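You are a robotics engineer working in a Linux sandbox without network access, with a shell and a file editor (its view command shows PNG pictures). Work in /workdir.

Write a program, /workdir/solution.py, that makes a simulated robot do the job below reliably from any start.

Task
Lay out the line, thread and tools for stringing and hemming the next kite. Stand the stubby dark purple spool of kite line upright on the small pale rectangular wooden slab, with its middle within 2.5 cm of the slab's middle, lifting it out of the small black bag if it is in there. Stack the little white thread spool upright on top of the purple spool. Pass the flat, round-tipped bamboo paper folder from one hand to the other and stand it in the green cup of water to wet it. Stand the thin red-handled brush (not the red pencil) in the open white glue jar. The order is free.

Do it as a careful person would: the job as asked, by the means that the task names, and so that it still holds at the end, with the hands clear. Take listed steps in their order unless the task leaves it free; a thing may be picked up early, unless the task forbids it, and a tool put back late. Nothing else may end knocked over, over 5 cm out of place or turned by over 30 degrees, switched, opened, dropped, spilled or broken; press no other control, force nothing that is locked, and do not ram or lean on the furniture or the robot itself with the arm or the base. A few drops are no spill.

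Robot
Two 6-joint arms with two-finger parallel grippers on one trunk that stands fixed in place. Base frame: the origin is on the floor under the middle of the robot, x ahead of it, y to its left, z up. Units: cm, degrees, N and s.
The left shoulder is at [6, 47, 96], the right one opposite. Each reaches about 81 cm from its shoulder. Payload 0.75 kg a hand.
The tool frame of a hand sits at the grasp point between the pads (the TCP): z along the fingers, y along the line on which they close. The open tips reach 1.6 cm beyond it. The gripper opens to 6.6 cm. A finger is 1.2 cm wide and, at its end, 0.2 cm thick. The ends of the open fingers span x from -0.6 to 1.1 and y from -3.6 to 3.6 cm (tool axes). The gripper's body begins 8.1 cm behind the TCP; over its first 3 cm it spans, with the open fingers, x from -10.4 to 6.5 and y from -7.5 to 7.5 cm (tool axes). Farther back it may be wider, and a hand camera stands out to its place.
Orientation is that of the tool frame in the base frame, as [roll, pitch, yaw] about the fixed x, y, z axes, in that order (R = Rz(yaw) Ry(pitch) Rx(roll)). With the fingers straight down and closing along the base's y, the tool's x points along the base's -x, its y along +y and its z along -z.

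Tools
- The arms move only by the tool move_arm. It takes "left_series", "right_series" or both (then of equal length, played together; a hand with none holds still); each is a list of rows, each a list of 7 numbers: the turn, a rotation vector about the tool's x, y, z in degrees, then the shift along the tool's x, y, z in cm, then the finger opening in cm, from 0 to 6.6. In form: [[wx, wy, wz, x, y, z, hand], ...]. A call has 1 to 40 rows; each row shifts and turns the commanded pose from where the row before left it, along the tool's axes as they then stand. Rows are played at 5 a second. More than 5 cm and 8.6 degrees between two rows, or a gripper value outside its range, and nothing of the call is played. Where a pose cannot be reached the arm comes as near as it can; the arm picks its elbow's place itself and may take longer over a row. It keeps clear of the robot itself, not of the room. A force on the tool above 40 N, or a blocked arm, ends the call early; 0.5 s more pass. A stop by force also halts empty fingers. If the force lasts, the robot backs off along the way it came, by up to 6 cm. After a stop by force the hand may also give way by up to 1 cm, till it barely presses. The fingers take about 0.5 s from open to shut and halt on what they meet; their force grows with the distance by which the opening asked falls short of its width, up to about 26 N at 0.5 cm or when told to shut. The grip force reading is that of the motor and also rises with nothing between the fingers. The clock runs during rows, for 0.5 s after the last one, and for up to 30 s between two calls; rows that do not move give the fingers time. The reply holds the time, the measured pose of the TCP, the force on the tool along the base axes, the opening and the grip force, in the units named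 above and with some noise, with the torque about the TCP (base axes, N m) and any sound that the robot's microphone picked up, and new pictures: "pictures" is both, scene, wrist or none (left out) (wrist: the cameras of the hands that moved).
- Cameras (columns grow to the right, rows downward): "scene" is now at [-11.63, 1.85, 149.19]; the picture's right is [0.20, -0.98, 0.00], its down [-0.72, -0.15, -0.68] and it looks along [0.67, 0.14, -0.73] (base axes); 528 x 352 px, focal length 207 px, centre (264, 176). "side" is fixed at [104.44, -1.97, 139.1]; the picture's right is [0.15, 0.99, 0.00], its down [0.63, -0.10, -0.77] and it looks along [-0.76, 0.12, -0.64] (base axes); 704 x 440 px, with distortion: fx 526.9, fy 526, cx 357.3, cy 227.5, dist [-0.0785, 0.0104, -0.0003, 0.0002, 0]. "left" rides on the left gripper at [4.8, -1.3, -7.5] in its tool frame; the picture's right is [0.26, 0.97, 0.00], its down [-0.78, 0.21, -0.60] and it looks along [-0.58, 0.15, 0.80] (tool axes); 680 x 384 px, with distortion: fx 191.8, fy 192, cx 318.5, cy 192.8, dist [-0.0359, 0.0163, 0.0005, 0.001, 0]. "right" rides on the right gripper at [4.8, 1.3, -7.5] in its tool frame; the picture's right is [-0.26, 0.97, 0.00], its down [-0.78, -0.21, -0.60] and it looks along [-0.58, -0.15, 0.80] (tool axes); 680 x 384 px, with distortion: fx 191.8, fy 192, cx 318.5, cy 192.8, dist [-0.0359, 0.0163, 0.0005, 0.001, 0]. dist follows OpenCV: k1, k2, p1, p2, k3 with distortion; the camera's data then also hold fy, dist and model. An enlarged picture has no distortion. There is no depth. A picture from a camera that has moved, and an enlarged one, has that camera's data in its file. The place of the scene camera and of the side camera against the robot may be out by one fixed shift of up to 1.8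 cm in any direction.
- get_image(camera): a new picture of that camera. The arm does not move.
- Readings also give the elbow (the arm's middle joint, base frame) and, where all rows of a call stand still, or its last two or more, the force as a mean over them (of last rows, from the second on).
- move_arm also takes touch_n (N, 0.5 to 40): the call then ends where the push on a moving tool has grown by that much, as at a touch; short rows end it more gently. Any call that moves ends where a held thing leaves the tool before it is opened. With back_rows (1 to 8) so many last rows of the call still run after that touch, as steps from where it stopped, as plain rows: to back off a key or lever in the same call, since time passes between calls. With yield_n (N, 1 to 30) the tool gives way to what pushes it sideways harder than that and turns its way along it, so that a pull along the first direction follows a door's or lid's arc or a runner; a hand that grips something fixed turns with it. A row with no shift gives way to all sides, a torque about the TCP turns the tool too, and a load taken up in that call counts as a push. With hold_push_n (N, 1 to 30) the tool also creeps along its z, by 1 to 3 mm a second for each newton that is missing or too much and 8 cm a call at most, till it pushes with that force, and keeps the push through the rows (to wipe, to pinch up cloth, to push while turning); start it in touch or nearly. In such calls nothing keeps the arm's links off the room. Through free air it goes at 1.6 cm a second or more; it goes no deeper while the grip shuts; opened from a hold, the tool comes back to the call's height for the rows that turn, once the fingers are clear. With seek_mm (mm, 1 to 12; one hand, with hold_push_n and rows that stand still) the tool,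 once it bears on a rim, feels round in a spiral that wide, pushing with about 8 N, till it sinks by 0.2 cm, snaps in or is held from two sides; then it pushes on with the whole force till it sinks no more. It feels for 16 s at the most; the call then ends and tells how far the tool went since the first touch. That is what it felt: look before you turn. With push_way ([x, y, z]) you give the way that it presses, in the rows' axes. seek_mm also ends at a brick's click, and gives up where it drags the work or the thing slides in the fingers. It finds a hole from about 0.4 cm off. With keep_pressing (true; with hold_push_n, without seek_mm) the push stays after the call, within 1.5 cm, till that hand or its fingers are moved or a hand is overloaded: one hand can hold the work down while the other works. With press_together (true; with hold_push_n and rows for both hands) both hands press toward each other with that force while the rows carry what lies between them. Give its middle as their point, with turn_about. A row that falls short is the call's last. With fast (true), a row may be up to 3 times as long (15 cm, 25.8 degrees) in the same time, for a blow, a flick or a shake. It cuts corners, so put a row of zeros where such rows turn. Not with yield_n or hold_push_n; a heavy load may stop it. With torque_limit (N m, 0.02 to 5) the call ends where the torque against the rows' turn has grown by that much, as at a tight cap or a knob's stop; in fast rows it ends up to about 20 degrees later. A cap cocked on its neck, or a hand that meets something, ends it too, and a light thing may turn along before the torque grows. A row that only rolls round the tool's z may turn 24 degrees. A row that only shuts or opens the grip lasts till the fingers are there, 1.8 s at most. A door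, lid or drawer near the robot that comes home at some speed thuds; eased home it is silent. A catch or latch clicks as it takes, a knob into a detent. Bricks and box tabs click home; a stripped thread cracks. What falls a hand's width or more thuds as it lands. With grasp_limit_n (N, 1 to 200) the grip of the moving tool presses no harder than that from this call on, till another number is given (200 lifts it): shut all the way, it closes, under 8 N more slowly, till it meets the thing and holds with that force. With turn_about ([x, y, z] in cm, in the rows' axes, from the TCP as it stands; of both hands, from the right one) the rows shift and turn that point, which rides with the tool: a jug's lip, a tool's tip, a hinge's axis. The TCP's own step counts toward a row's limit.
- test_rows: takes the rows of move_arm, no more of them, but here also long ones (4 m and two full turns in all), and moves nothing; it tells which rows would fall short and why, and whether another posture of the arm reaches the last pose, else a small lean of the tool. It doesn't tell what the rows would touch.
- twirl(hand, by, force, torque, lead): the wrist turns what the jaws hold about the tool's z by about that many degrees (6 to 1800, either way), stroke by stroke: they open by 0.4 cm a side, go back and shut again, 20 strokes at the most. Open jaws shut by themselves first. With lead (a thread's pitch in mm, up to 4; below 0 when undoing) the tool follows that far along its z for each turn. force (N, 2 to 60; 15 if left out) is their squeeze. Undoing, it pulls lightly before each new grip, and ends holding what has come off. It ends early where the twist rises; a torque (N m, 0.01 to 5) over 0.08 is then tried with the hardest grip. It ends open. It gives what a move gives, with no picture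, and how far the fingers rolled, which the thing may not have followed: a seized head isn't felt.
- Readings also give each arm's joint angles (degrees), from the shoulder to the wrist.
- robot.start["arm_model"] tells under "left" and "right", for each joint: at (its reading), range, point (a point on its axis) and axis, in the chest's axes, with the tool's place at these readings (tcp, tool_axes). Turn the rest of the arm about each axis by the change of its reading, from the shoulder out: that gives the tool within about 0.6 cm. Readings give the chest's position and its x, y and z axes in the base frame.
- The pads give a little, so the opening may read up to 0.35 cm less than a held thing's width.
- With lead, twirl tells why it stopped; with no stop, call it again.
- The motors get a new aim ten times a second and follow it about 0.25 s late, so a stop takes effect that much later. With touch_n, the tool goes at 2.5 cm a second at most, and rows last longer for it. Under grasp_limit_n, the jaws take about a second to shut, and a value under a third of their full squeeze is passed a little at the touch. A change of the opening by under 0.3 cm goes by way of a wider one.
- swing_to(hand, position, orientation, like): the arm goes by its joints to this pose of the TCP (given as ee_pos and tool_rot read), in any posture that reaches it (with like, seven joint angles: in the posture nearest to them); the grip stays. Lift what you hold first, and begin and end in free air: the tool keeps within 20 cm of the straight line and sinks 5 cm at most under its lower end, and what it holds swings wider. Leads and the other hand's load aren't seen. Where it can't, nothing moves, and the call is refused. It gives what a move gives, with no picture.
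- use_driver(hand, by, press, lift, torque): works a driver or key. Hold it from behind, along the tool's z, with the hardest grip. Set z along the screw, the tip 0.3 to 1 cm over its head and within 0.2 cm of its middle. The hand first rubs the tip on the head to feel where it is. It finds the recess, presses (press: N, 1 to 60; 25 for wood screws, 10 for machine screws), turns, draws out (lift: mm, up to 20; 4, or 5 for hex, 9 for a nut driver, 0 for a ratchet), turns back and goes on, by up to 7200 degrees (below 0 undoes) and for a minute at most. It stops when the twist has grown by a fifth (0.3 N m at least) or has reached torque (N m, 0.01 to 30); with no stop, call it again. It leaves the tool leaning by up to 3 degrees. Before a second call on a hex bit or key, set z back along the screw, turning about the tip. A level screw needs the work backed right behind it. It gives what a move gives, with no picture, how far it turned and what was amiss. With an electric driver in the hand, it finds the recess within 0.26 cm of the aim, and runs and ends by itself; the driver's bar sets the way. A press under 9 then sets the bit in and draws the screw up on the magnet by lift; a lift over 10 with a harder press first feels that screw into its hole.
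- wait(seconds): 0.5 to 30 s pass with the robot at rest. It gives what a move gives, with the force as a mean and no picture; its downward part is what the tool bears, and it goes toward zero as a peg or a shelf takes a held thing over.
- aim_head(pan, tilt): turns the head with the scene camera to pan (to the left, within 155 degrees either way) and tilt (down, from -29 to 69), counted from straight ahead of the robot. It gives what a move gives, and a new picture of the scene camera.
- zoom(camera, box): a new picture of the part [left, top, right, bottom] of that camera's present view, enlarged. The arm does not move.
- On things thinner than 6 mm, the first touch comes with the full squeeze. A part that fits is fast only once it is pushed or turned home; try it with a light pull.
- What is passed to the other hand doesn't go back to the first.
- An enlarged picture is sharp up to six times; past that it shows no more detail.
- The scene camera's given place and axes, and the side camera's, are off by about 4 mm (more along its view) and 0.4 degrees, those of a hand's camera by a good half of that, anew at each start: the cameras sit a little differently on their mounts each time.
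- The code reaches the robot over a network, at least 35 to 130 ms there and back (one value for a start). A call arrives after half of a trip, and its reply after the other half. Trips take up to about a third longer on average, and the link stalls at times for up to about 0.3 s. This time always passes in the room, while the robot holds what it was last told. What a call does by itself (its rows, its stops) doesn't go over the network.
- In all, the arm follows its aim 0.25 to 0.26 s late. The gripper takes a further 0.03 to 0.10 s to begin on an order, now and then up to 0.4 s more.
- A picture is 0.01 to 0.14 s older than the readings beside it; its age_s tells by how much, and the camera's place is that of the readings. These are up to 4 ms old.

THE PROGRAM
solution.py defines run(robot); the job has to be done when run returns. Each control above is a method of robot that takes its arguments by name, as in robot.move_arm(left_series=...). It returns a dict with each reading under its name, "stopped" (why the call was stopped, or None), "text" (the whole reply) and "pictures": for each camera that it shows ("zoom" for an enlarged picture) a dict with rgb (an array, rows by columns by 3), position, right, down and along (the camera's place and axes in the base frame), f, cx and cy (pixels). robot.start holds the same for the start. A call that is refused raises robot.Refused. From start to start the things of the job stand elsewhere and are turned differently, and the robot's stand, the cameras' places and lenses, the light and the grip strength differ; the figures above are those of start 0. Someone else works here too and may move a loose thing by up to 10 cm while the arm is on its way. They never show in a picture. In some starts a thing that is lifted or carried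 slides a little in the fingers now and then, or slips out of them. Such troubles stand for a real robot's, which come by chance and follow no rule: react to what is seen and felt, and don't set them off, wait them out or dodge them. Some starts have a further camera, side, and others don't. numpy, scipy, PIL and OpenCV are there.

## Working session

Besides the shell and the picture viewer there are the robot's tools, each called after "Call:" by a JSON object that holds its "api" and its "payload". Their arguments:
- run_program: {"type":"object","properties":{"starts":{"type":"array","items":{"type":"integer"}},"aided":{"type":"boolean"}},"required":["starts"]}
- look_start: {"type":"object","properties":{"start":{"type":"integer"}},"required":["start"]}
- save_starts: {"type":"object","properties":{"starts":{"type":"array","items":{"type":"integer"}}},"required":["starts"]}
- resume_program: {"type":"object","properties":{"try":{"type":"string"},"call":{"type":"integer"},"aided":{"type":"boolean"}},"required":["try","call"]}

Start 0 reads:
clock: 0.0
left_ee_pos: [30.98, 17.17, 105.71]
left_tool_rot: [179.5, -0.4, -180.0]
left_ft_force: [0.2, 0.0, -0.5]
left_wrist_torque: [-0.01, 0.02, -0.02]
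left_gripper_width: 6.6
left_gripper_force: 0.1
left_joint angles: [50.0, 6.2, 0.0, 82.9, 0.1, 91.6, 50.0]
left_elbow: [11.89, 40.0, 125.19]
right_ee_pos: [31.46, -16.4, 106.98]
right_tool_rot: [-179.4, -0.4, 180.0]
right_ft_force: [0.6, 0.2, 0.2]
right_wrist_torque: [0.05, -0.03, 0.02]
right_gripper_width: 6.6
right_gripper_force: 0.0
right_joint angles: [50.3, 8.1, 0.0, 77.9, 0.0, 94.7, 50.2]
right_elbow: [12.5, -39.19, 124.92]
chest position: [0.02, -0.02, 96.02]
chest axes: [[1.0, -0.0002, 0.0], [0.0002, 1.0, 0.0], [0.0, 0.0, 1.0]]
head pan, tilt: [11.5, 47.2]
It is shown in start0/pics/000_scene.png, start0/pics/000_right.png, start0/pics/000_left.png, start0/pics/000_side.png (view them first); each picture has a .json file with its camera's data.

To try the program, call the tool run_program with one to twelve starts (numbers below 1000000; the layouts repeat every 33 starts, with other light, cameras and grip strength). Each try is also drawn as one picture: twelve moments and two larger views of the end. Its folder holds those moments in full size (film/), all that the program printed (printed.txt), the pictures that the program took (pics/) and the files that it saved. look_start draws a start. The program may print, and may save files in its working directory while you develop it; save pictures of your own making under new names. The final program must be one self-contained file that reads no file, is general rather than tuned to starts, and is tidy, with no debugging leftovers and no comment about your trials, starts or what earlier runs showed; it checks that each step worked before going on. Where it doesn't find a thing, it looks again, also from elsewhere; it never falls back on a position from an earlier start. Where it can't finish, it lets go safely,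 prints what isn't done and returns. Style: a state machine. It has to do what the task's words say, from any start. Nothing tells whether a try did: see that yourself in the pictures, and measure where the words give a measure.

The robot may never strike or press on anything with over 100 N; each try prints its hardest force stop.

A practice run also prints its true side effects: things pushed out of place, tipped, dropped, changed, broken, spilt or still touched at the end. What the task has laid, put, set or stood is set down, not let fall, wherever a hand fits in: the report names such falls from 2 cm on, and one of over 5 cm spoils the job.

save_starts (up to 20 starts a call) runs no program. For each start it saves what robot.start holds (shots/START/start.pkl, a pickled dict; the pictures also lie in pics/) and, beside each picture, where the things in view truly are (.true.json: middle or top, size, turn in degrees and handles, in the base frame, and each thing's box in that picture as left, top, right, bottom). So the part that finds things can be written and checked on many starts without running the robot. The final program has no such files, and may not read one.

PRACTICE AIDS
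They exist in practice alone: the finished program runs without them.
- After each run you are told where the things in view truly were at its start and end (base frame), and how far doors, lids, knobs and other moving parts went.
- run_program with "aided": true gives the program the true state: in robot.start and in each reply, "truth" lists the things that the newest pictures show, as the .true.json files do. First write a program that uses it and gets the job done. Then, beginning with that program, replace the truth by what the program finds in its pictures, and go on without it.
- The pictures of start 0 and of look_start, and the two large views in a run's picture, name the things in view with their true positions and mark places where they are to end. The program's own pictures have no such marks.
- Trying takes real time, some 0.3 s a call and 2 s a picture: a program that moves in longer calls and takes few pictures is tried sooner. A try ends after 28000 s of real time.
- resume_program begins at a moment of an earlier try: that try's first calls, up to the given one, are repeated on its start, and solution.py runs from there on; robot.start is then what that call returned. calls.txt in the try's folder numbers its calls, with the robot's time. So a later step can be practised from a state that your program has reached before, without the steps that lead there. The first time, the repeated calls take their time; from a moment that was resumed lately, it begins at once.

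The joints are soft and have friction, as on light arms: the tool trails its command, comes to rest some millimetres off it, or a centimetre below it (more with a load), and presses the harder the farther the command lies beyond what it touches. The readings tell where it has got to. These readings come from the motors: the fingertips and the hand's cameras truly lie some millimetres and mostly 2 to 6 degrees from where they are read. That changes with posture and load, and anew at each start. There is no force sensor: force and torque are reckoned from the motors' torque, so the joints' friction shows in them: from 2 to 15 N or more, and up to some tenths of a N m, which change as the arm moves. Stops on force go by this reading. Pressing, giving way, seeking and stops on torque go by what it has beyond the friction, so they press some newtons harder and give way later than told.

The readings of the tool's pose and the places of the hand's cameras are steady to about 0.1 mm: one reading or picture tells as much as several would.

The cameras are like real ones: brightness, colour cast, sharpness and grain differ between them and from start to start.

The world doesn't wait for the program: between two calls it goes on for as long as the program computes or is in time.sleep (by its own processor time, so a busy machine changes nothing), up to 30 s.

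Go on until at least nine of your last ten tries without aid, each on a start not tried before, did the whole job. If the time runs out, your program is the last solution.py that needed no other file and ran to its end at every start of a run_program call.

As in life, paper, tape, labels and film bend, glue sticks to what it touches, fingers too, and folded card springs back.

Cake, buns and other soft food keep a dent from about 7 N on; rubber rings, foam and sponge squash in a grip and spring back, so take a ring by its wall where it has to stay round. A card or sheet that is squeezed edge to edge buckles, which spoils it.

```bash
cd /workdir; ls -laR . | head -50; nproc; free -g; python3 -c "import numpy, scipy, cv2, PIL; print(numpy.__version__, scipy.__version__, cv2.__version__, PIL.__version__)"; python3 --version; pip list 2>/dev/null
```

```text
.:
total 16
drwxr-xr-x  4 agent agent 4096 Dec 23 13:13 .
drwxr-xr-x 22 root  root  4096 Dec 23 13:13 ..
drwxr-xr-x  2 agent agent 4096 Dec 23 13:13 pics
drwxr-xr-x  3 agent agent 4096 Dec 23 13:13 start0

./pics:
total 8
drwxr-xr-x 2 agent agent 4096 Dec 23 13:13 .
drwxr-xr-x 4 agent agent 4096 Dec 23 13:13 ..

./start0:
total 12
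drwxr-xr-x 3 agent agent 4096 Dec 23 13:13 .
drwxr-xr-x 4 agent agent 4096 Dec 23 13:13 ..
drwxr-xr-x 2 agent agent 4096 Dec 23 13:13 pics

./start0/pics:
total 1512
drwxr-xr-x 2 agent agent   4096 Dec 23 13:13 .
drwxr-xr-x 3 agent agent   4096 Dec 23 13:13 ..
-rw-r--r-- 1 agent agent    273 Jan  1  1970 000_left.json
-rw-r--r-- 1 agent agent 406248 Jan  1  1970 000_left.png
-rw-r--r-- 1 agent agent    274 Jan  1  1970 000_right.json
-rw-r--r-- 1 agent agent 357240 Jan  1  1970 000_right.png
-rw-r--r-- 1 agent agent    191 Jan  1  1970 000_scene.json
-rw-r--r-- 1 agent agent 319377 Jan  1  1970 000_scene.png
-rw-r--r-- 1 agent agent    274 Jan  1  1970 000_side.json
-rw-r--r-- 1 agent agent 433554 Jan  1  1970 000_side.png
2
               total        used        free      shared  buff/cache   available
Mem:               3           0           3           0           0           3
Swap:              0           0           0
2.3.5 1.16.1 4.12.0 12.3.0
Python 3.13.15
```

View /workdir/start0/pics/000_scene.png

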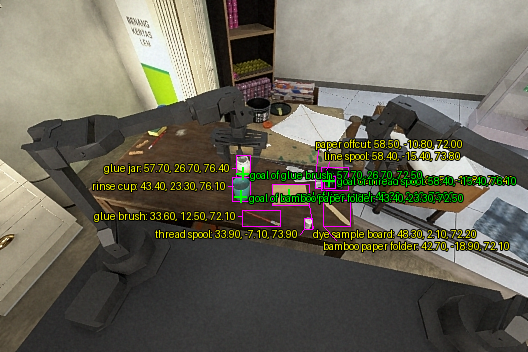

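View /workdir/start0/pics/000_side.png

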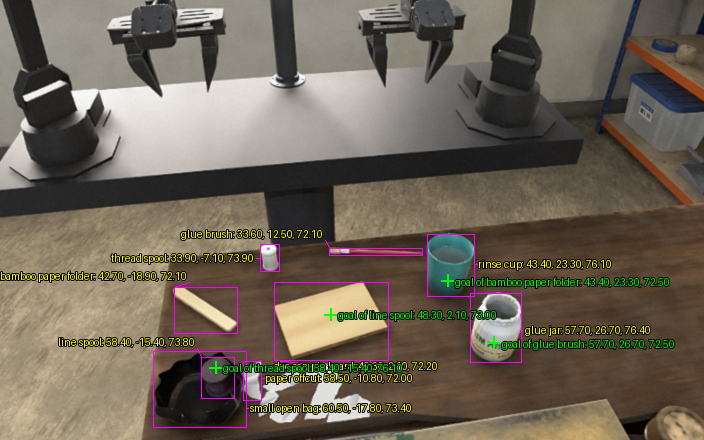

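View /workdir/start0/pics/000_left.png

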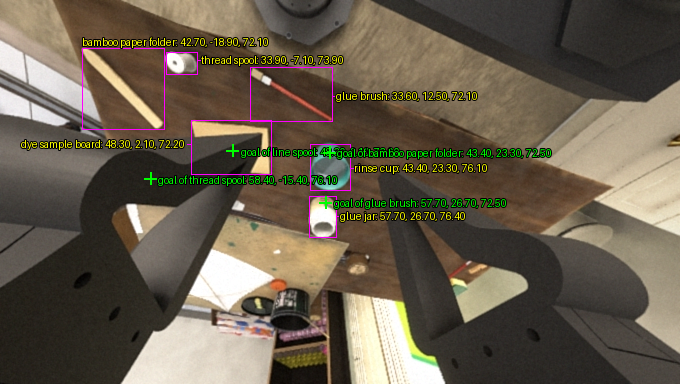

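View /workdir/start0/pics/000_right.png

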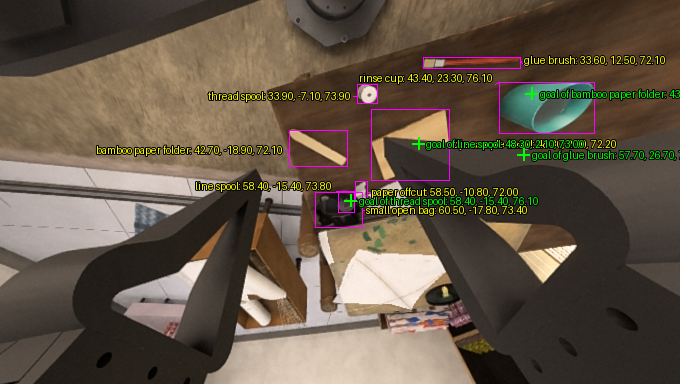

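Call:
{"api": "save_starts", "payload": {"starts": [0,1,2,3,4,5,6,7,8,9,10,11,12,13,14,15,16,17,18,19]}}

```text
shots/0: start.pkl, pics/000_scene.true.json, pics/000_right.true.json, pics/000_left.true.json, pics/000_side.true.json
shots/1: start.pkl, pics/000_scene.true.json, pics/000_right.true.json, pics/000_left.true.json, pics/000_side.true.json
shots/2: start.pkl, pics/000_scene.true.json, pics/000_right.true.json, pics/000_left.true.json, pics/000_side.true.json
shots/3: start.pkl, pics/000_scene.true.json, pics/000_right.true.json, pics/000_left.true.json, pics/000_side.true.json
shots/4: start.pkl, pics/000_scene.true.json, pics/000_right.true.json, pics/000_left.true.json, pics/000_side.true.json
shots/5: start.pkl, pics/000_scene.true.json, pics/000_right.true.json, pics/000_left.true.json, pics/000_side.true.json
shots/6: start.pkl, pics/000_scene.true.json, pics/000_right.true.json, pics/000_left.true.json, pics/000_side.true.json
shots/7: start.pkl, pics/000_scene.true.json, pics/000_right.true.json, pics/000_left.true.json, pics/000_side.true.json
shots/8: start.pkl, pics/000_scene.true.json, pics/000_right.true.json, pics/000_left.true.json, pics/000_side.true.json
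shots/9: start.pkl, pics/000_scene.true.json, pics/000_right.true.json, pics/000_left.true.json, pics/000_side.true.json
shots/10: start.pkl, pics/000_scene.true.json, pics/000_right.true.json, pics/000_left.true.json, pics/000_side.true.json
shots/11: start.pkl, pics/000_scene.true.json, pics/000_right.true.json, pics/000_left.true.json, pics/000_side.true.json
shots/12: start.pkl, pics/000_scene.true.json, pics/000_right.true.json, pics/000_left.true.json, pics/000_side.true.json
shots/13: start.pkl, pics/000_scene.true.json, pics/000_right.true.json, pics/000_left.true.json, pics/000_side.true.json
shots/14: start.pkl, pics/000_scene.true.json, pics/000_right.true.json, pics/000_left.true.json, pics/000_side.true.json
shots/15: start.pkl, pics/000_scene.true.json, pics/000_right.true.json, pics/000_left.true.json, pics/000_side.true.json
shots/16: start.pkl, pics/000_scene.true.json, pics/000_right.true.json, pics/000_left.true.json, pics/000_side.true.json
shots/17: start.pkl, pics/000_scene.true.json, pics/000_right.true.json, pics/000_left.true.json, pics/000_side.true.json
shots/18: start.pkl, pics/000_scene.true.json, pics/000_right.true.json, pics/000_left.true.json, pics/000_side.true.json
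shots/19: start.pkl, pics/000_scene.true.json, pics/000_right.true.json, pics/000_left.true.json, pics/000_side.true.json
```

Call:
{"api": "save_starts", "payload": {"starts": [20,21,22,23,24,25,26,27,28,29,30,31,32,33,34,35,36,37,38,39]}}

```text
shots/20: start.pkl, pics/000_scene.true.json, pics/000_right.true.json, pics/000_left.true.json, pics/000_side.true.json
shots/21: start.pkl, pics/000_scene.true.json, pics/000_right.true.json, pics/000_left.true.json, pics/000_side.true.json
shots/22: start.pkl, pics/000_scene.true.json, pics/000_right.true.json, pics/000_left.true.json, pics/000_side.true.json
shots/23: start.pkl, pics/000_scene.true.json, pics/000_right.true.json, pics/000_left.true.json, pics/000_side.true.json
shots/24: start.pkl, pics/000_scene.true.json, pics/000_right.true.json, pics/000_left.true.json, pics/000_side.true.json
shots/25: start.pkl, pics/000_scene.true.json, pics/000_right.true.json, pics/000_left.true.json, pics/000_side.true.json
shots/26: start.pkl, pics/000_scene.true.json, pics/000_right.true.json, pics/000_left.true.json, pics/000_side.true.json
shots/27: start.pkl, pics/000_scene.true.json, pics/000_right.true.json, pics/000_left.true.json, pics/000_side.true.json
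shots/28: start.pkl, pics/000_scene.true.json, pics/000_right.true.json, pics/000_left.true.json, pics/000_side.true.json
shots/29: start.pkl, pics/000_scene.true.json, pics/000_right.true.json, pics/000_left.true.json, pics/000_side.true.json
shots/30: start.pkl, pics/000_scene.true.json, pics/000_right.true.json, pics/000_left.true.json, pics/000_side.true.json
shots/31: start.pkl, pics/000_scene.true.json, pics/000_right.true.json, pics/000_left.true.json, pics/000_side.true.json
shots/32: start.pkl, pics/000_scene.true.json, pics/000_right.true.json, pics/000_left.true.json, pics/000_side.true.json
shots/33: start.pkl, pics/000_scene.true.json, pics/000_right.true.json, pics/000_left.true.json, pics/000_side.true.json
shots/34: start.pkl, pics/000_scene.true.json, pics/000_right.true.json, pics/000_left.true.json, pics/000_side.true.json
shots/35: start.pkl, pics/000_scene.true.json, pics/000_right.true.json, pics/000_left.true.json, pics/000_side.true.json
shots/36: start.pkl, pics/000_scene.true.json, pics/000_right.true.json, pics/000_left.true.json, pics/000_side.true.json
shots/37: start.pkl, pics/000_scene.true.json, pics/000_right.true.json, pics/000_left.true.json, pics/000_side.true.json
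shots/38: start.pkl, pics/000_scene.true.json, pics/000_right.true.json, pics/000_left.true.json, pics/000_side.true.json
shots/39: start.pkl, pics/000_scene.true.json, pics/000_right.true.json, pics/000_left.true.json, pics/000_side.true.json
```

```bash
cd /workdir; ls -la shots/0 shots/0/pics; cat shots/0/pics/000_side.true.json; echo; cat shots/0/pics/000_side.json; echo; cat shots/0/pics/000_left.json; python3 -c "
import pickle,pprint
d=pickle.load(open('shots/0/start.pkl','rb'))
for k,v in d.items():
    if k=='pictures':
        for c,p in v.items():
            print(c,{a:(b if a!='rgb' else (b.shape,b.dtype)) for a,b in p.items()})
    else: print(k, repr(v))
"; df -h /workdir /tmp
```

```text
shots/0:
total 3000
drwxr-xr-x  3 agent agent    4096 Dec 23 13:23 .
drwxr-xr-x 42 agent agent    4096 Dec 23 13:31 ..
drwxr-xr-x  2 agent agent    4096 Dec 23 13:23 pics
-rw-r--r--  1 agent agent 3059002 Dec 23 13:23 start.pkl

shots/0/pics:
total 1524
drwxr-xr-x 2 agent agent   4096 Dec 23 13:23 .
drwxr-xr-x 3 agent agent   4096 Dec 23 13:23 ..
-rw-r--r-- 1 agent agent    273 Jan  1  1970 000_left.json
-rw-r--r-- 1 agent agent 410629 Jan  1  1970 000_left.png
-rw-r--r-- 1 agent agent   1595 Jan  1  1970 000_left.true.json
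-rw-r--r-- 1 agent agent    274 Jan  1  1970 000_right.json
-rw-r--r-- 1 agent agent 355346 Jan  1  1970 000_right.png
-rw-r--r-- 1 agent agent   1654 Jan  1  1970 000_right.true.json
-rw-r--r-- 1 agent agent    191 Jan  1  1970 000_scene.json
-rw-r--r-- 1 agent agent 317674 Jan  1  1970 000_scene.png
-rw-r--r-- 1 agent agent   1687 Jan  1  1970 000_scene.true.json
-rw-r--r-- 1 agent agent    274 Jan  1  1970 000_side.json
-rw-r--r-- 1 agent agent 426297 Jan  1  1970 000_side.png
-rw-r--r-- 1 agent agent   1687 Jan  1  1970 000_side.true.json
{"time_s": 0.0, "things": [{"name": "line spool", "centre": [58.4, -15.4, 73.8], "size": [4.2, 4.2, 4.0], "yaw": -19.0, "tilt": 0, "foot_top_z": [71.8, 75.8], "box": [201, 357, 234, 398]}, {"name": "dye sample board", "centre": [48.3, 2.1, 72.2], "size": [11.0, 16.0, 0.9], "yaw": 12.0, "tilt": 0, "foot_top_z": [71.8, 72.7], "box": [274, 282, 388, 360]}, {"name": "thread spool", "centre": [33.9, -7.1, 73.9], "size": [2.8, 2.8, 4.3], "yaw": 176.0, "tilt": 0, "foot_top_z": [71.8, 76.1], "box": [260, 244, 279, 271]}, {"name": "bamboo paper folder", "centre": [42.7, -18.9, 72.1], "size": [14.9, 2.2, 0.7], "yaw": -135.0, "tilt": 0, "foot_top_z": [71.8, 72.5], "box": [174, 287, 237, 333]}, {"name": "rinse cup", "centre": [43.4, 23.3, 76.1], "size": [7.8, 7.6, 8.5], "yaw": 117.0, "tilt": 0, "foot_top_z": [71.8, 80.3], "box": [427, 234, 474, 296]}, {"name": "glue brush", "centre": [33.6, 12.5, 72.1], "size": [17.3, 1.3, 0.7], "yaw": -102.0, "tilt": 0, "foot_top_z": [71.8, 72.5], "box": [329, 248, 422, 255]}, {"name": "glue jar", "centre": [57.7, 26.7, 76.4], "size": [6.8, 6.7, 9.2], "yaw": 142.0, "tilt": 0, "foot_top_z": [71.8, 81.0], "box": [470, 293, 521, 362]}, {"name": "paper offcut", "centre": [58.5, -10.8, 72.0], "corners": [[61.1, -11.0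, 71.8], [61.8, -9.5, 71.8], [54.9, -9.4, 71.8], [56.0, -12.0, 71.8]], "top_z": 72.4, "own_corners": [[54.9, -9.4, 71.8], [56.0, -12.0, 71.8], [59.4, -12.3, 72.1], [61.8, -9.5, 71.8]], "lies_open": 1.0, "box": [243, 361, 261, 400]}, {"name": "small open bag", "centre": [60.5, -17.8, 73.4], "corners": [[64.9, -13.2, 75.5], [57.8, -12.5, 74.0], [55.2, -21.6, 73.7], [63.4, -23.8, 74.9]], "top_z": 76.8, "box": [153, 351, 246, 427]}]}
{"position": [104.44, -1.97, 139.1], "right": [0.1539, 0.9881, 0.0], "down": [0.6297, -0.0981, -0.7706], "along": [-0.7614, 0.1186, -0.6373], "f": 526.9, "cx": 357.3, "cy": 227.5, "fy": 526.0, "dist": [-0.0785, 0.0104, -0.0003, 0.0002, 0], "model": "radial", "age_s": 0.042}
{"position": [26.28, 15.81, 113.21], "right": [-0.2562, 0.9666, 0.0083], "down": [0.7793, 0.2014, 0.5935], "along": [0.5719, 0.1584, -0.8048], "f": 191.8, "cx": 318.5, "cy": 192.8, "fy": 192.0, "dist": [-0.0359, 0.0163, 0.0005, 0.001, 0], "model": "radial", "age_s": 0.041}stopped None
text 'clock: 0.0\nleft_ee_pos: [30.98, 17.17, 105.71]\nleft_tool_rot: [179.5, -0.4, -180.0]\nleft_ft_force: [0.2, 0.0, -0.5]\nleft_wrist_torque: [-0.01, 0.02, -0.02]\nleft_gripper_width: 6.6\nleft_gripper_force: 0.1\nleft_joint angles: [50.0, 6.2, 0.0, 82.9, 0.1, 91.6, 50.0]\nleft_elbow: [11.89, 40.0, 125.19]\nright_ee_pos: [31.46, -16.4, 106.98]\nright_tool_rot: [-179.4, -0.4, 180.0]\nright_ft_force: [0.6, 0.2, 0.2]\nright_wrist_torque: [0.05, -0.03, 0.02]\nright_gripper_width: 6.6\nright_gripper_force: 0.0\nright_joint angles: [50.3, 8.1, 0.0, 77.9, 0.0, 94.7, 50.2]\nright_elbow: [12.5, -39.19, 124.92]\nchest position: [0.02, -0.02, 96.02]\nchest axes: [[1.0, -0.0002, 0.0], [0.0002, 1.0, 0.0], [0.0, 0.0, 1.0]]\nhead pan, tilt: [11.5, 47.2]'
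clock 0.0
left_ee_pos [30.98, 17.17, 105.71]
left_tool_rot [179.5, -0.4, -180.0]
left_ft_force [0.2, 0.0, -0.5]
left_wrist_torque [-0.01, 0.02, -0.02]
left_gripper_width 6.6
left_gripper_force 0.1
left_joint angles [50.0, 6.2, 0.0, 82.9, 0.1, 91.6, 50.0]
left_elbow [11.89, 40.0, 125.19]
right_ee_pos [31.46, -16.4, 106.98]
right_tool_rot [-179.4, -0.4, 180.0]
right_ft_force [0.6, 0.2, 0.2]
right_wrist_torque [0.05, -0.03, 0.02]
right_gripper_width 6.6
right_gripper_force 0.0
right_joint angles [50.3, 8.1, 0.0, 77.9, 0.0, 94.7, 50.2]
right_elbow [12.5, -39.19, 124.92]
chest position [0.02, -0.02, 96.02]
chest axes [[1.0, -0.0002, 0.0], [0.0002, 1.0, 0.0], [0.0, 0.0, 1.0]]
head pan, tilt [11.5, 47.2]
scene {'position': array([-11.63,   1.85, 149.19]), 'right': array([ 0.199, -0.98 ,  0.   ]), 'down': array([-0.7189, -0.146 , -0.6796]), 'along': array([ 0.666 ,  0.1353, -0.7336]), 'f': 206.9, 'cx': 264.0, 'cy': 176.0, 'age_s': 0.042, 'rgb': ((352, 528, 3), dtype('uint8'))}
right {'position': array([ 26.81, -15.05, 114.54]), 'right': array([ 0.2561,  0.9666, -0.012 ]), 'down': array([ 0.7786, -0.199 ,  0.5952]), 'along': array([ 0.5729, -0.1617, -0.8036]), 'f': 191.8, 'cx': 318.5, 'cy': 192.8, 'fy': 192.0, 'dist': array([-0.0359,  0.0163,  0.0005,  0.001 ,  0.    ]), 'model': 'radial', 'age_s': 0.033, 'rgb': ((384, 680, 3), dtype('uint8'))}
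left {'position': array([ 26.28,  15.81, 113.21]), 'right': array([-0.2562,  0.9666,  0.0083]), 'down': array([0.7793, 0.2014, 0.5935]), 'along': array([ 0.5719,  0.1584, -0.8048]), 'f': 191.8, 'cx': 318.5, 'cy': 192.8, 'fy': 192.0, 'dist': array([-0.0359,  0.0163,  0.0005,  0.001 ,  0.    ]), 'model': 'radial', 'age_s': 0.041, 'rgb': ((384, 680, 3), dtype('uint8'))}
side {'position': array([104.44,  -1.97, 139.1 ]), 'right': array([0.1539, 0.9881, 0.    ]), 'down': array([ 0.6297, -0.0981, -0.7706]), 'along': array([-0.7614,  0.1186, -0.6373]), 'f': 526.9, 'cx': 357.3, 'cy': 227.5, 'fy': 526.0, 'dist': array([-0.0785,  0.0104, -0.0003,  0.0002,  0.    ]), 'model': 'radial', 'age_s': 0.042, 'rgb': ((440, 704, 3), dtype('uint8'))}
arm_model {'left': {'at': [50.01, 6.16, 0.0, 82.87, 0.07, 91.64, 49.98], 'range': [[-175.0, 175.0], [-104.0, 70.0], [0.0, 0.0], [2.0, 178.0], [-175.0, 175.0], [-105.0, 126.0], [-175.0, 175.0]], 'point': [[6.0, 47.0, -4.8], [6.0, 47.0, 0.0], [6.0, 47.0, 0.0], [11.87, 40.0, 29.19], [24.72, 24.68, 29.53], [31.15, 17.02, 29.69], [31.06, 17.1, 19.22]], 'axis': [[0.0, 0.0, -1.0], [0.7662, 0.6426, 0.0], [0.0, 0.0, 0.0], [0.7662, 0.6426, 0.0], [-0.6426, 0.7661, -0.0169], [0.7662, 0.6426, -0.0011], [0.0084, -0.0082, 0.9999]], 'slides': [False, False, False, False, False, False, False], 'tcp': [30.99, 17.18, 9.72], 'tool_axes': [[-1.0, -0.0002, 0.0076], [-0.0001, 1.0, 0.0082], [-0.0076, 0.0082, -0.9999]]}, 'right': {'at': [50.28, 8.1, 0.0, 77.91, -0.05, 94.69, 50.24], 'range': [[-175.0, 175.0], [-104.0, 70.0], [0.0, 0.0], [2.0, 178.0], [-175.0, 175.0], [-105.0, 126.0], [-175.0, 175.0]], 'point': [[6.0, -47.0, -4.81], [6.0, -47.0, 0.0], [6.0, -47.0, 0.0], [12.47, -39.21, 28.86], [25.22, -23.87, 30.25], [31.59, -16.19, 30.95], [31.52, -16.3, 20.48]], 'axis':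 [[0.0, 0.0, 1.0], [-0.7692, 0.639, 0.0], [0.0, 0.0, 0.0], [-0.7692, 0.639, 0.0], [0.6374, 0.7674, 0.0696], [-0.7692, 0.639, -0.0008], [-0.0072, -0.01, -0.9999]], 'slides': [False, False, False, False, False, False, False], 'tcp': [31.46, -16.39, 10.98], 'tool_axes': [[-1.0, 0.0, 0.0064], [0.0, 1.0, -0.01], [-0.0064, -0.01, -0.9999]]}}
Filesystem      Size  Used Avail Use% Mounted on
/dev/vda        252G  1.6G   80G   2% /
/dev/vda        252G  1.6G   80G   2% /
```

```bash
cd /workdir; mkdir -p dev; cat > dev/summ.py <<'E'
import pickle,json,glob,os,sys
import numpy as np
def truth(s):
    T={}
    for f in glob.glob(f'/workdir/shots/{s}/pics/*.true.json'):
        for t in json.load(open(f))['things']:
            T.setdefault(t['name'],t)
    return T
if __name__=='__main__':
  for s in sorted(int(x) for x in os.listdir('/workdir/shots')):
    d=pickle.load(open(f'/workdir/shots/{s}/start.pkl','rb'))
    T=truth(s)
    print('==',s,list(d['pictures']),d['left_ee_pos'],d['right_ee_pos'],d['chest position'],d['head pan, tilt'],d['pictures']['scene']['position'],d['pictures']['scene']['f'], d['pictures'].get('side',{}).get('position'),d['pictures'].get('side',{}).get('f'), d['pictures']['left']['f'])
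    for n,t in T.items():
        print('   ',n,t['centre'],t.get('size'),t.get('yaw'),t.get('tilt'),t.get('foot_top_z'),t.get('top_z'))
E
python3 dev/summ.py > dev/summ.txt; grep == dev/summ.txt; sed -n 1,80p dev/summ.txt
```

```text
== 0 ['scene', 'right', 'left', 'side'] [30.98, 17.17, 105.71] [31.46, -16.4, 106.98] [0.02, -0.02, 96.02] [11.5, 47.2] [-11.63   1.85 149.19] 206.9 [104.44  -1.97 139.1 ] 526.9 191.8
== 1 ['scene', 'right', 'left', 'side'] [34.28, 8.74, 103.13] [35.5, -22.11, 104.43] [0.01, 0.01, 96.0] [6.0, 48.6] [-11.65   0.96 148.96] 247.3 [ 94.02 -39.3  132.57] 470.9 191.8
== 2 ['scene', 'right', 'left', 'side'] [32.17, 14.85, 102.14] [32.4, -71.76, 98.45] [-0.01, 0.01, 96.0] [5.0, 51.3] [-11.96   0.76 148.53] 271.0 [ 46.6  -86.27 163.28] 531.5 191.8
== 3 ['scene', 'right', 'left', 'side'] [34.86, 6.35, 99.48] [35.9, -21.44, 103.32] [-0.01, 0.01, 96.01] [0.7, 52.5] [-1.2060e+01  1.1000e-01  1.4837e+02] 246.8 [ 95.43 -46.28 137.84] 483.4 191.8
== 4 ['scene', 'right', 'left', 'side'] [32.67, 13.67, 99.59] [30.66, -17.77, 107.19] [0.01, 0.01, 96.02] [7.1, 49.2] [-11.74   1.12 148.85] 262.1 [ 80.46 -27.32 157.99] 453.4 191.8
== 5 ['scene', 'right', 'left', 'side'] [30.86, 17.43, 110.03] [32.64, -13.56, 99.56] [-0.01, -0.0, 96.0] [22.7, 54.9] [-13.03   3.21 147.99] 223.8 [ 72.18 -21.67 159.21] 486.4 191.8
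== 6 ['scene', 'right', 'left', 'side'] [33.69, 10.9, 99.48] [30.97, -17.22, 110.53] [0.01, -0.02, 96.01] [16.6, 47.5] [-11.87   2.64 149.14] 232.4 [104.61 -38.12 140.45] 443.4 191.8
== 7 ['scene', 'right', 'left', 'side'] [27.84, 8.12, 106.54] [30.53, -73.7, 100.84] [-0.0, -0.0, 96.01] [9.3, 49.8] [-11.85   1.44 148.78] 266.5 [132.82   4.17 145.15] 520.8 191.8
== 8 ['scene', 'right', 'left', 'side'] [31.68, 15.8, 107.31] [27.1, -10.31, 107.24] [0.0, -0.02, 96.01] [3.4, 56.7] [-12.63   0.48 147.74] 231.2 [ 71.45 -33.88 156.49] 396.6 191.8
== 9 ['scene', 'right', 'left', 'side'] [33.56, 11.43, 104.36] [37.13, -19.15, 103.07] [-0.0, -0.0, 95.98] [-9.6, 47.6] [-11.62  -1.53 149.12] 215.2 [ 79.86 -40.77 148.28] 404.0 191.8
== 10 ['scene', 'right', 'left', 'side'] [34.76, 6.8, 99.41] [35.03, -22.93, 106.1] [-0.0, -0.01, 95.99] [-17.7, 49.1] [-12.08  -2.75 148.88] 243.7 [ 67.2  -64.43 132.07] 440.8 191.8
== 11 ['scene', 'right', 'left', 'side'] [33.56, 11.35, 99.62] [33.0, -12.85, 102.62] [-0.0, 0.02, 96.0] [15.0, 57.1] [-12.94   2.08 147.68] 220.2 [ 87.36  17.29 155.06] 541.7 191.8
== 12 ['scene', 'right', 'left', 'side'] [34.3, 8.88, 99.47] [29.64, -19.44, 111.03] [-0.0, 0.02, 96.0] [1.3, 61.0] [-13.22   0.17 147.16] 212.1 [ 90.84  23.3  144.77] 488.3 191.8
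== 13 ['scene', 'right', 'left', 'side'] [32.81, 13.34, 99.63] [33.65, -10.92, 101.78] [0.01, 0.01, 96.0] [6.0, 42.1] [-10.98   1.02 150.03] 209.5 [ 87.65 -33.9  140.99] 456.2 191.8
== 14 ['scene', 'right', 'left', 'side'] [37.66, 18.23, 99.59] [27.79, -8.38, 107.64] [0.01, -0.01, 95.99] [4.0, 50.2] [-11.81   0.63 148.7 ] 253.5 [ 72.75  59.65 139.26] 562.3 191.8
== 15 ['scene', 'right', 'left', 'side'] [26.12, 12.79, 109.59] [27.23, -10.13, 106.16] [-0.0, -0.01, 96.0] [4.3, 48.1] [-11.57   0.69 149.03] 270.1 [ 57.91 -38.22 157.44] 390.4 191.8
== 16 ['scene', 'right', 'left', 'side'] [34.05, 9.78, 99.53] [31.8, -15.67, 109.22] [-0.0, -0.0, 96.01] [-10.2, 50.7] [-11.99  -1.58 148.63] 227.9 [ 89.86  35.05 136.57] 562.3 191.8
== 17 ['scene', 'right', 'left', 'side'] [32.75, 13.5, 99.64] [37.41, -18.59, 99.59] [-0.01, -0.02, 96.0] [-14.0, 46.8] [-11.68  -2.24 149.25] 201.5 [ 74.13  46.07 150.39] 495.2 191.8
== 18 ['scene', 'right', 'left', 'side'] [33.31, 11.98, 102.07] [34.2, -24.06, 104.42] [0.0, 0.01, 96.0] [14.4, 58.4] [-13.09   1.95 147.51] 271.0 [ 98.03  64.24 168.38] 562.3 191.8
== 19 ['scene', 'right', 'left', 'side'] [33.41, 11.85, 99.51] [39.86, -22.28, 102.74] [0.02, 0.0, 96.02] [15.9, 49.7] [-12.07   2.45 148.79] 210.7 [ 69.3   35.96 159.85] 534.6 191.8
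== 20 ['scene', 'right', 'left', 'side'] [34.97, 5.05, 99.35] [34.55, -23.68, 104.59] [0.0, 0.01, 96.0] [-7.2, 53.3] [-12.24  -1.07 148.24] 235.8 [ 83.15  11.3  159.34] 493.3 191.8
== 21 ['scene', 'right', 'left', 'side'] [33.07, 12.66, 99.54] [31.62, -15.98, 103.65] [-0.01, 0.03, 96.0] [3.1, 57.6] [-12.75   0.43 147.61] 221.4 [ 91.43 -24.02 148.84] 431.3 191.8
== 22 ['scene', 'right', 'left', 'side'] [27.85, 8.08, 107.11] [33.66, -24.77, 103.09] [0.0, 0.0, 96.01] [9.6, 53.3] [-12.3    1.43 148.23] 242.4 [ 70.52  49.71 143.92] 562.3 191.8
== 23 ['scene', 'right', 'left', 'side'] [32.89, 13.16, 99.59] [33.01, -12.82, 104.7] [0.01, -0.01, 96.0] [3.0, 59.5] [-13.02   0.41 147.35] 273.3 [ 94.92   2.83 150.3 ] 472.3 191.8
== 24 ['scene', 'right', 'left', 'side'] [35.2, 4.13, 103.52] [39.65, -25.22, 104.74] [0.0, 0.0, 96.02] [-8.8, 48.0] [-11.64  -1.41 149.05] 208.7 [ 78.31  25.9  156.53] 562.3 191.8
== 25 ['scene', 'right', 'left', 'side'] [34.08, 9.67, 103.58] [36.89, -19.79, 103.21] [-0.01, 0.0, 95.99] [16.5, 54.1] [-12.62   2.39 148.12] 228.4 [ 76.4  -41.76 154.89] 379.7 191.8
== 26 ['scene', 'right', 'left', 'side'] [32.68, 13.64, 104.14] [26.0, -12.8, 107.75] [-0.01, 0.01, 96.0] [8.2, 48.9] [-11.73   1.3  148.91] 218.6 [ 93.4  -66.89 167.51] 550.2 191.8
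== 27 ['scene', 'right', 'left', 'side'] [28.03, 7.61, 107.63] [31.53, -16.21, 109.83] [-0.0, -0.01, 95.99] [5.7, 51.3] [-11.96   0.88 148.54] 253.2 [ 75.78 -31.87 156.17] 400.8 191.8
== 28 ['scene', 'right', 'left', 'side'] [32.77, 13.45, 99.59] [38.41, -23.85, 106.16] [0.01, -0.02, 95.97] [9.7, 64.7] [-13.86   1.16 146.7 ] 243.8 [ 73.87  91.58 161.84] 562.3 191.8
== 29 ['scene', 'right', 'left', 'side'] [27.72, 8.52, 106.15] [31.79, -15.66, 102.97] [0.0, -0.02, 96.0] [21.8, 65.6] [-14.4    2.53 146.58] 197.0 [ 72.94  31.66 163.21] 562.3 191.8
== 30 ['scene', 'right', 'left', 'side'] [32.84, 13.18, 99.51] [27.86, -7.86, 106.84] [-0.0, -0.0, 96.01] [-1.1, 60.6] [-1.3160e+01 -1.3000e-01  1.4721e+02] 248.0 [ 55.16 -47.   152.91] 399.9 191.8
== 31 ['scene', 'right', 'left', 'side'] [34.84, 6.38, 99.44] [33.11, -25.55, 107.82] [-0.0, -0.0, 96.0] [-16.4, 54.2] [-12.63  -2.37 148.09] 224.2 [ 64.42  32.84 159.38] 545.2 191.8
== 32 ['scene', 'right', 'left', 'side'] [33.2, 12.37, 99.62] [35.41, -22.22, 102.56] [-0.02, 0.01, 95.99] [1.1, 52.2] [-12.03   0.17 148.4 ] 220.4 [ 95.51  25.55 140.89] 536.9 191.8
== 33 ['scene', 'right', 'left', 'side'] [33.52, 11.44, 99.56] [31.92, -15.44, 107.09] [-0.01, 0.0, 95.98] [-9.5, 53.4] [-12.3   -1.4  148.22] 263.2 [ 78.23  47.85 146.23] 479.9 191.8
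== 34 ['scene', 'right', 'left', 'side'] [33.12, 12.44, 104.17] [37.6, -18.2, 99.56] [-0.0, -0.01, 96.01] [-3.1, 46.3] [-11.37  -0.51 149.32] 222.3 [ 83.77  52.58 134.58] 555.6 191.8
== 35 ['scene', 'right', 'left', 'side'] [26.57, 11.72, 107.19] [33.49, -11.61, 104.16] [0.0, -0.01, 96.01] [-10.3, 48.2] [-11.71  -1.64 149.02] 220.9 [ 89.06   1.02 156.47] 485.1 191.8
== 36 ['scene', 'right', 'left', 'side'] [34.7, 7.06, 99.49] [34.83, -23.18, 106.22] [-0.01, -0.01, 96.0] [13.2, 60.0] [-13.27   1.74 147.29] 201.7 [ 90.86  -5.73 157.82] 552.9 191.8
== 37 ['scene', 'right', 'left', 'side'] [32.57, 13.85, 99.59] [31.01, -17.14, 106.8] [-0.01, -0.0, 96.01] [-7.1, 59.1] [-13.01  -0.95 147.41] 211.6 [ 71.4  -31.66 161.68] 422.7 191.8
== 38 ['scene', 'right', 'left', 'side'] [30.48, 18.05, 111.35] [26.09, -12.56, 107.87] [-0.02, -0.0, 96.01] [7.5, 54.1] [-12.34   1.1  148.12] 242.4 [ 76.78  58.3  139.07] 531.8 191.8
== 39 ['scene', 'right', 'left', 'side'] [33.73, 10.95, 104.02] [36.83, -19.86, 99.61] [0.01, -0.01, 96.0] [-15.2, 45.2] [-11.56  -2.49 149.51] 200.7 [ 74.98 -99.12 156.54] 562.3 191.8
== 0 ['scene', 'right', 'left', 'side'] [30.98, 17.17, 105.71] [31.46, -16.4, 106.98] [0.02, -0.02, 96.02] [11.5, 47.2] [-11.63   1.85 149.19] 206.9 [104.44  -1.97 139.1 ] 526.9 191.8
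    line spool [58.4, -15.4, 73.8] [4.2, 4.2, 4.0] -19.0 0 [71.8, 75.8] None
    dye sample board [48.3, 2.1, 72.2] [11.0, 16.0, 0.9] 12.0 0 [71.8, 72.7] None
    thread spool [33.9, -7.1, 73.9] [2.8, 2.8, 4.3] 176.0 0 [71.8, 76.1] None
    bamboo paper folder [42.7, -18.9, 72.1] [14.9, 2.2, 0.7] -135.0 0 [71.8, 72.5] None
    rinse cup [43.4, 23.3, 76.1] [7.8, 7.6, 8.5] 117.0 0 [71.8, 80.3] None
    glue brush [33.6, 12.5, 72.1] [17.3, 1.3, 0.7] -102.0 0 [71.8, 72.5] None
    glue jar [57.7, 26.7, 76.4] [6.8, 6.7, 9.2] 142.0 0 [71.8, 81.0] None
    paper offcut [58.5, -10.8, 72.0] None None None None 72.4
    small open bag [60.5, -17.8, 73.4] None None None None 76.8
== 1 ['scene', 'right', 'left', 'side'] [34.28, 8.74, 103.13] [35.5, -22.11, 104.43] [0.01, 0.01, 96.0] [6.0, 48.6] [-11.65   0.96 148.96] 247.3 [ 94.02 -39.3  132.57] 470.9 191.8
    line spool [47.6, -22.8, 73.8] [4.2, 4.2, 4.0] -9.0 0 [71.8, 75.8] None
    dye sample board [35.1, -2.1, 72.2] [11.0, 16.0, 0.9] 101.0 0 [71.8, 72.7] None
    thread spool [31.8, -15.2, 73.9] [2.8, 2.8, 4.3] 3.0 0 [71.8, 76.1] None
    bamboo paper folder [38.3, -24.0, 72.1] [14.9, 2.2, 0.7] 113.0 0 [71.8, 72.5] None
    rinse cup [37.1, 28.7, 76.1] [7.8, 7.6, 8.5] -123.0 0 [71.8, 80.3] None
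    glue brush [31.1, 11.3, 72.1] [17.3, 1.3, 0.7] 158.0 0 [71.8, 72.5] None
    glue jar [53.4, 25.9, 76.4] [6.8, 6.7, 9.2] -65.0 0 [71.8, 81.0] None
    small open bag [55.5, -22.8, 73.4] None None None None 76.8
    paper offcut [53.5, -15.8, 72.0] None None None None 72.4
== 2 ['scene', 'right', 'left', 'side'] [32.17, 14.85, 102.14] [32.4, -71.76, 98.45] [-0.01, 0.01, 96.0] [5.0, 51.3] [-11.96   0.76 148.53] 271.0 [ 46.6  -86.27 163.28] 531.5 191.8
    line spool [57.5, -20.0, 73.8] [4.2, 4.2, 4.0] -80.0 0 [71.8, 75.8] None
    dye sample board [41.8, -4.4, 72.2] [11.0, 16.0, 0.9] 179.0 0 [71.8, 72.7] None
    thread spool [31.9, 2.9, 73.9] [2.8, 2.8, 4.3] 161.0 0 [71.8, 76.1] None
    bamboo paper folder [42.2, -23.0, 72.1] [14.9, 2.2, 0.7] -116.0 0 [71.8, 72.5] None
    rinse cup [39.4, 27.7, 76.1] [7.8, 7.6, 8.5] -119.0 0 [71.8, 80.3] None
    glue brush [49.7, 8.6, 72.1] [17.3, 1.3, 0.7] -17.0 0 [71.8, 72.5] None
    glue jar [50.9, 26.1, 76.4] [6.8, 6.7, 9.2] -173.0 0 [71.8, 81.0] None
    paper offcut [54.0, -8.7, 72.0] None None None None 72.5
== 3 ['scene', 'right', 'left', 'side'] [34.86, 6.35, 99.48] [35.9, -21.44, 103.32] [-0.01, 0.01, 96.01] [0.7, 52.5] [-1.2060e+01  1.1000e-01  1.4837e+02] 246.8 [ 95.43 -46.28 137.84] 483.4 191.8
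    line spool [49.2, -30.5, 73.8] [4.2, 4.2, 4.0] 149.0 0 [71.8, 75.8] None
    dye sample board [46.7, -9.9, 72.2] [11.0, 16.0, 0.9] -158.0 0 [71.8, 72.7] None
    thread spool [32.1, -13.9, 73.9] [2.8, 2.8, 4.3] 67.0 0 [71.8, 76.1] None
    bamboo paper folder [40.5, -28.3, 72.1] [14.9, 2.2, 0.7] -77.0 0 [71.8, 72.5] None
    rinse cup [44.3, 20.3, 76.1] [7.8, 7.6, 8.5] 48.0 0 [71.8, 80.3] None
    glue brush [38.2, 3.1, 72.1] [17.3, 1.3, 0.7] -180.0 0 [71.8, 72.5] None
    glue jar [55.8, 15.3, 76.4] [6.8, 6.7, 9.2] 38.0 0 [71.8, 81.0] None
    paper offcut [58.5, -20.8, 72.0] None None None None 72.4
    small open bag [60.5, -27.8, 73.4] None None None None 76.8
== 4 ['scene', 'right', 'left', 'side'] [32.67, 13.67, 99.59] [30.66, -17.77, 107.19] [0.01, 0.01, 96.02] [7.1, 49.2] [-11.74   1.12 148.85] 262.1 [ 80.46 -27.32 157.99] 453.4 191.8
    line spool [49.7, -28.9, 73.8] [4.2, 4.2, 4.0] -5.0 0 [71.8, 75.8] None
    dye sample board [38.4, -6.1, 72.2] [11.0, 16.0, 0.9] 4.0 0 [71.8, 72.7] None
    thread spool [25.5, -2.8, 73.9] [2.8, 2.8, 4.3] -103.0 0 [71.8, 76.1] None
    bamboo paper folder [37.0, -26.1, 72.1] [14.9, 2.2, 0.7] 26.0 0 [71.8, 72.5] None
    rinse cup [36.1, 32.6, 76.1] [7.8, 7.6, 8.5] 75.0 0 [71.8, 80.3] None
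    glue brush [41.5, 6.9, 72.1] [17.3, 1.3, 0.7] 176.0 0 [71.8, 72.5] None
    glue jar [50.6, 17.6, 76.4] [6.8, 6.7, 9.2] 22.0 0 [71.8, 81.0] None
    paper offcut [54.0, -8.7, 72.0] None None None None 72.5
    small open bag [55.7, -22.7, 73.4] None None None None 76.9
== 5 ['scene', 'right', 'left', 'side'] [30.86, 17.43, 110.03] [32.64, -13.56, 99.56] [-0.01, -0.0, 96.0] [22.7, 54.9] [-13.03   3.21 147.99] 223.8 [ 72.18 -21.67 159.21] 486.4 191.8
    line spool [43.7, -21.0, 73.8] [4.2, 4.2, 4.0] 94.0 0 [71.8, 75.8] None
    dye sample board [41.0, 0.0, 72.2] [11.0, 16.0, 0.9] 175.0 0 [71.8, 72.7] None
    thread spool [30.2, -11.9, 73.9] [2.8, 2.8, 4.3] 165.0 0 [71.8, 76.1] None
    bamboo paper folder [36.4, -17.7, 72.1] [14.9, 2.2, 0.7] -98.0 0 [71.8, 72.5] None
    rinse cup [38.8, 34.0, 76.1] [7.8, 7.6, 8.5] 5.0 0 [71.8, 80.3] None
    glue brush [30.0, 22.8, 72.1] [17.3, 1.3, 0.7] 75.0 0 [71.8, 72.5] None
    glue jar [50.6, 27.1, 76.4] [6.8, 6.7, 9.2] -143.0 0 [71.8, 81.0] None
    paper offcut [53.5, -10.8, 72.0] None None None None 72.4
    small open bag [55.5, -17.8, 73.4] None None None None 76.8
== 6 ['scene', 'right', 'left', 'side'] [33.69, 10.9, 99.48] [30.97, -17.22, 110.53] [0.01, -0.02, 96.01] [16.6, 47.5] [-11.87   2.64 149.14] 232.4 [104.61 -38.12 140.45] 443.4 191.8
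    line spool [57.5, -30.2, 73.8] [4.2, 4.2, 4.0] -149.0 0 [71.8, 75.8] None
    dye sample board [45.0, -7.1, 72.2] [11.0, 16.0, 0.9] 140.0 0 [71.8, 72.7] None
    thread spool [31.6, -16.6, 73.9] [2.8, 2.8, 4.3] -9.0 0 [71.8, 76.1] None
    bamboo paper folder [43.6, -26.8, 72.1] [14.9, 2.2, 0.7] 156.0 0 [71.8, 72.5] None
    rinse cup [38.8, 28.8, 76.1] [7.8, 7.6, 8.5] -107.0 0 [71.8, 80.3] None
    glue brush [41.8, 15.8, 72.1] [17.3, 1.3, 0.7] -41.0 0 [71.8, 72.5] None
    glue jar [65.3, 17.8, 76.4] [6.8, 6.7, 9.2] -117.0 0 [71.8, 81.0] None
    paper offcut [59.0, -13.7, 72.0] None None None None 72.5
== 7 ['scene', 'right', 'left', 'side'] [27.84, 8.12, 106.54] [30.53, -73.7, 100.84] [-0.0, -0.0, 96.01] [9.3, 49.8] [-11.85   1.44 148.78] 266.5 [132.82   4.17 145.15] 520.8 191.8
    line spool [67.5, -16.2, 73.9] [4.2, 4.2, 4.0] 174.0 2 [71.8, 75.9] None
    dye sample board [52.0, -3.4, 72.2] [11.0, 16.0, 0.9] -135.0 0 [71.8, 72.7] None
    thread spool [37.2, -10.6, 73.9] [2.8, 2.8, 4.3] 56.0 0 [71.8, 76.1] None
    bamboo paper folder [39.9, -26.8, 72.1] [14.9, 2.2, 0.7] 162.0 0 [71.8, 72.5] None
    rinse cup [48.5, 33.4, 76.1] [7.8, 7.6, 8.5] 165.0 0 [71.8, 80.3] None
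    glue brush [49.1, 9.1, 72.1] [17.3, 1.3, 0.7] -178.0 0 [71.8, 72.5] None
    glue jar [67.0, 20.5, 76.4] [6.8, 6.7, 9.2] 75.0 0 [71.8, 81.0] None
== 8 ['scene', 'right', 'left', 'side'] [31.68, 15.8, 107.31] [27.1, -10.31, 107.24] [0.0, -0.02, 96.01] [3.4, 56.7] [-12.63   0.48 147.74] 231.2 [ 71.45 -33.88 156.49] 396.6 191.8
    line spool [55.5, -20.7, 73.8] [4.2, 4.2, 4.0] 158.0 0 [71.8, 75.8] None
    dye sample board [41.5, -3.3, 72.2] [11.0, 16.0, 0.9] -125.0 0 [71.8, 72.7] None
    thread spool [26.2, 6.3, 73.9] [2.8, 2.8, 4.3] -38.0 0 [71.8, 76.1] None
```

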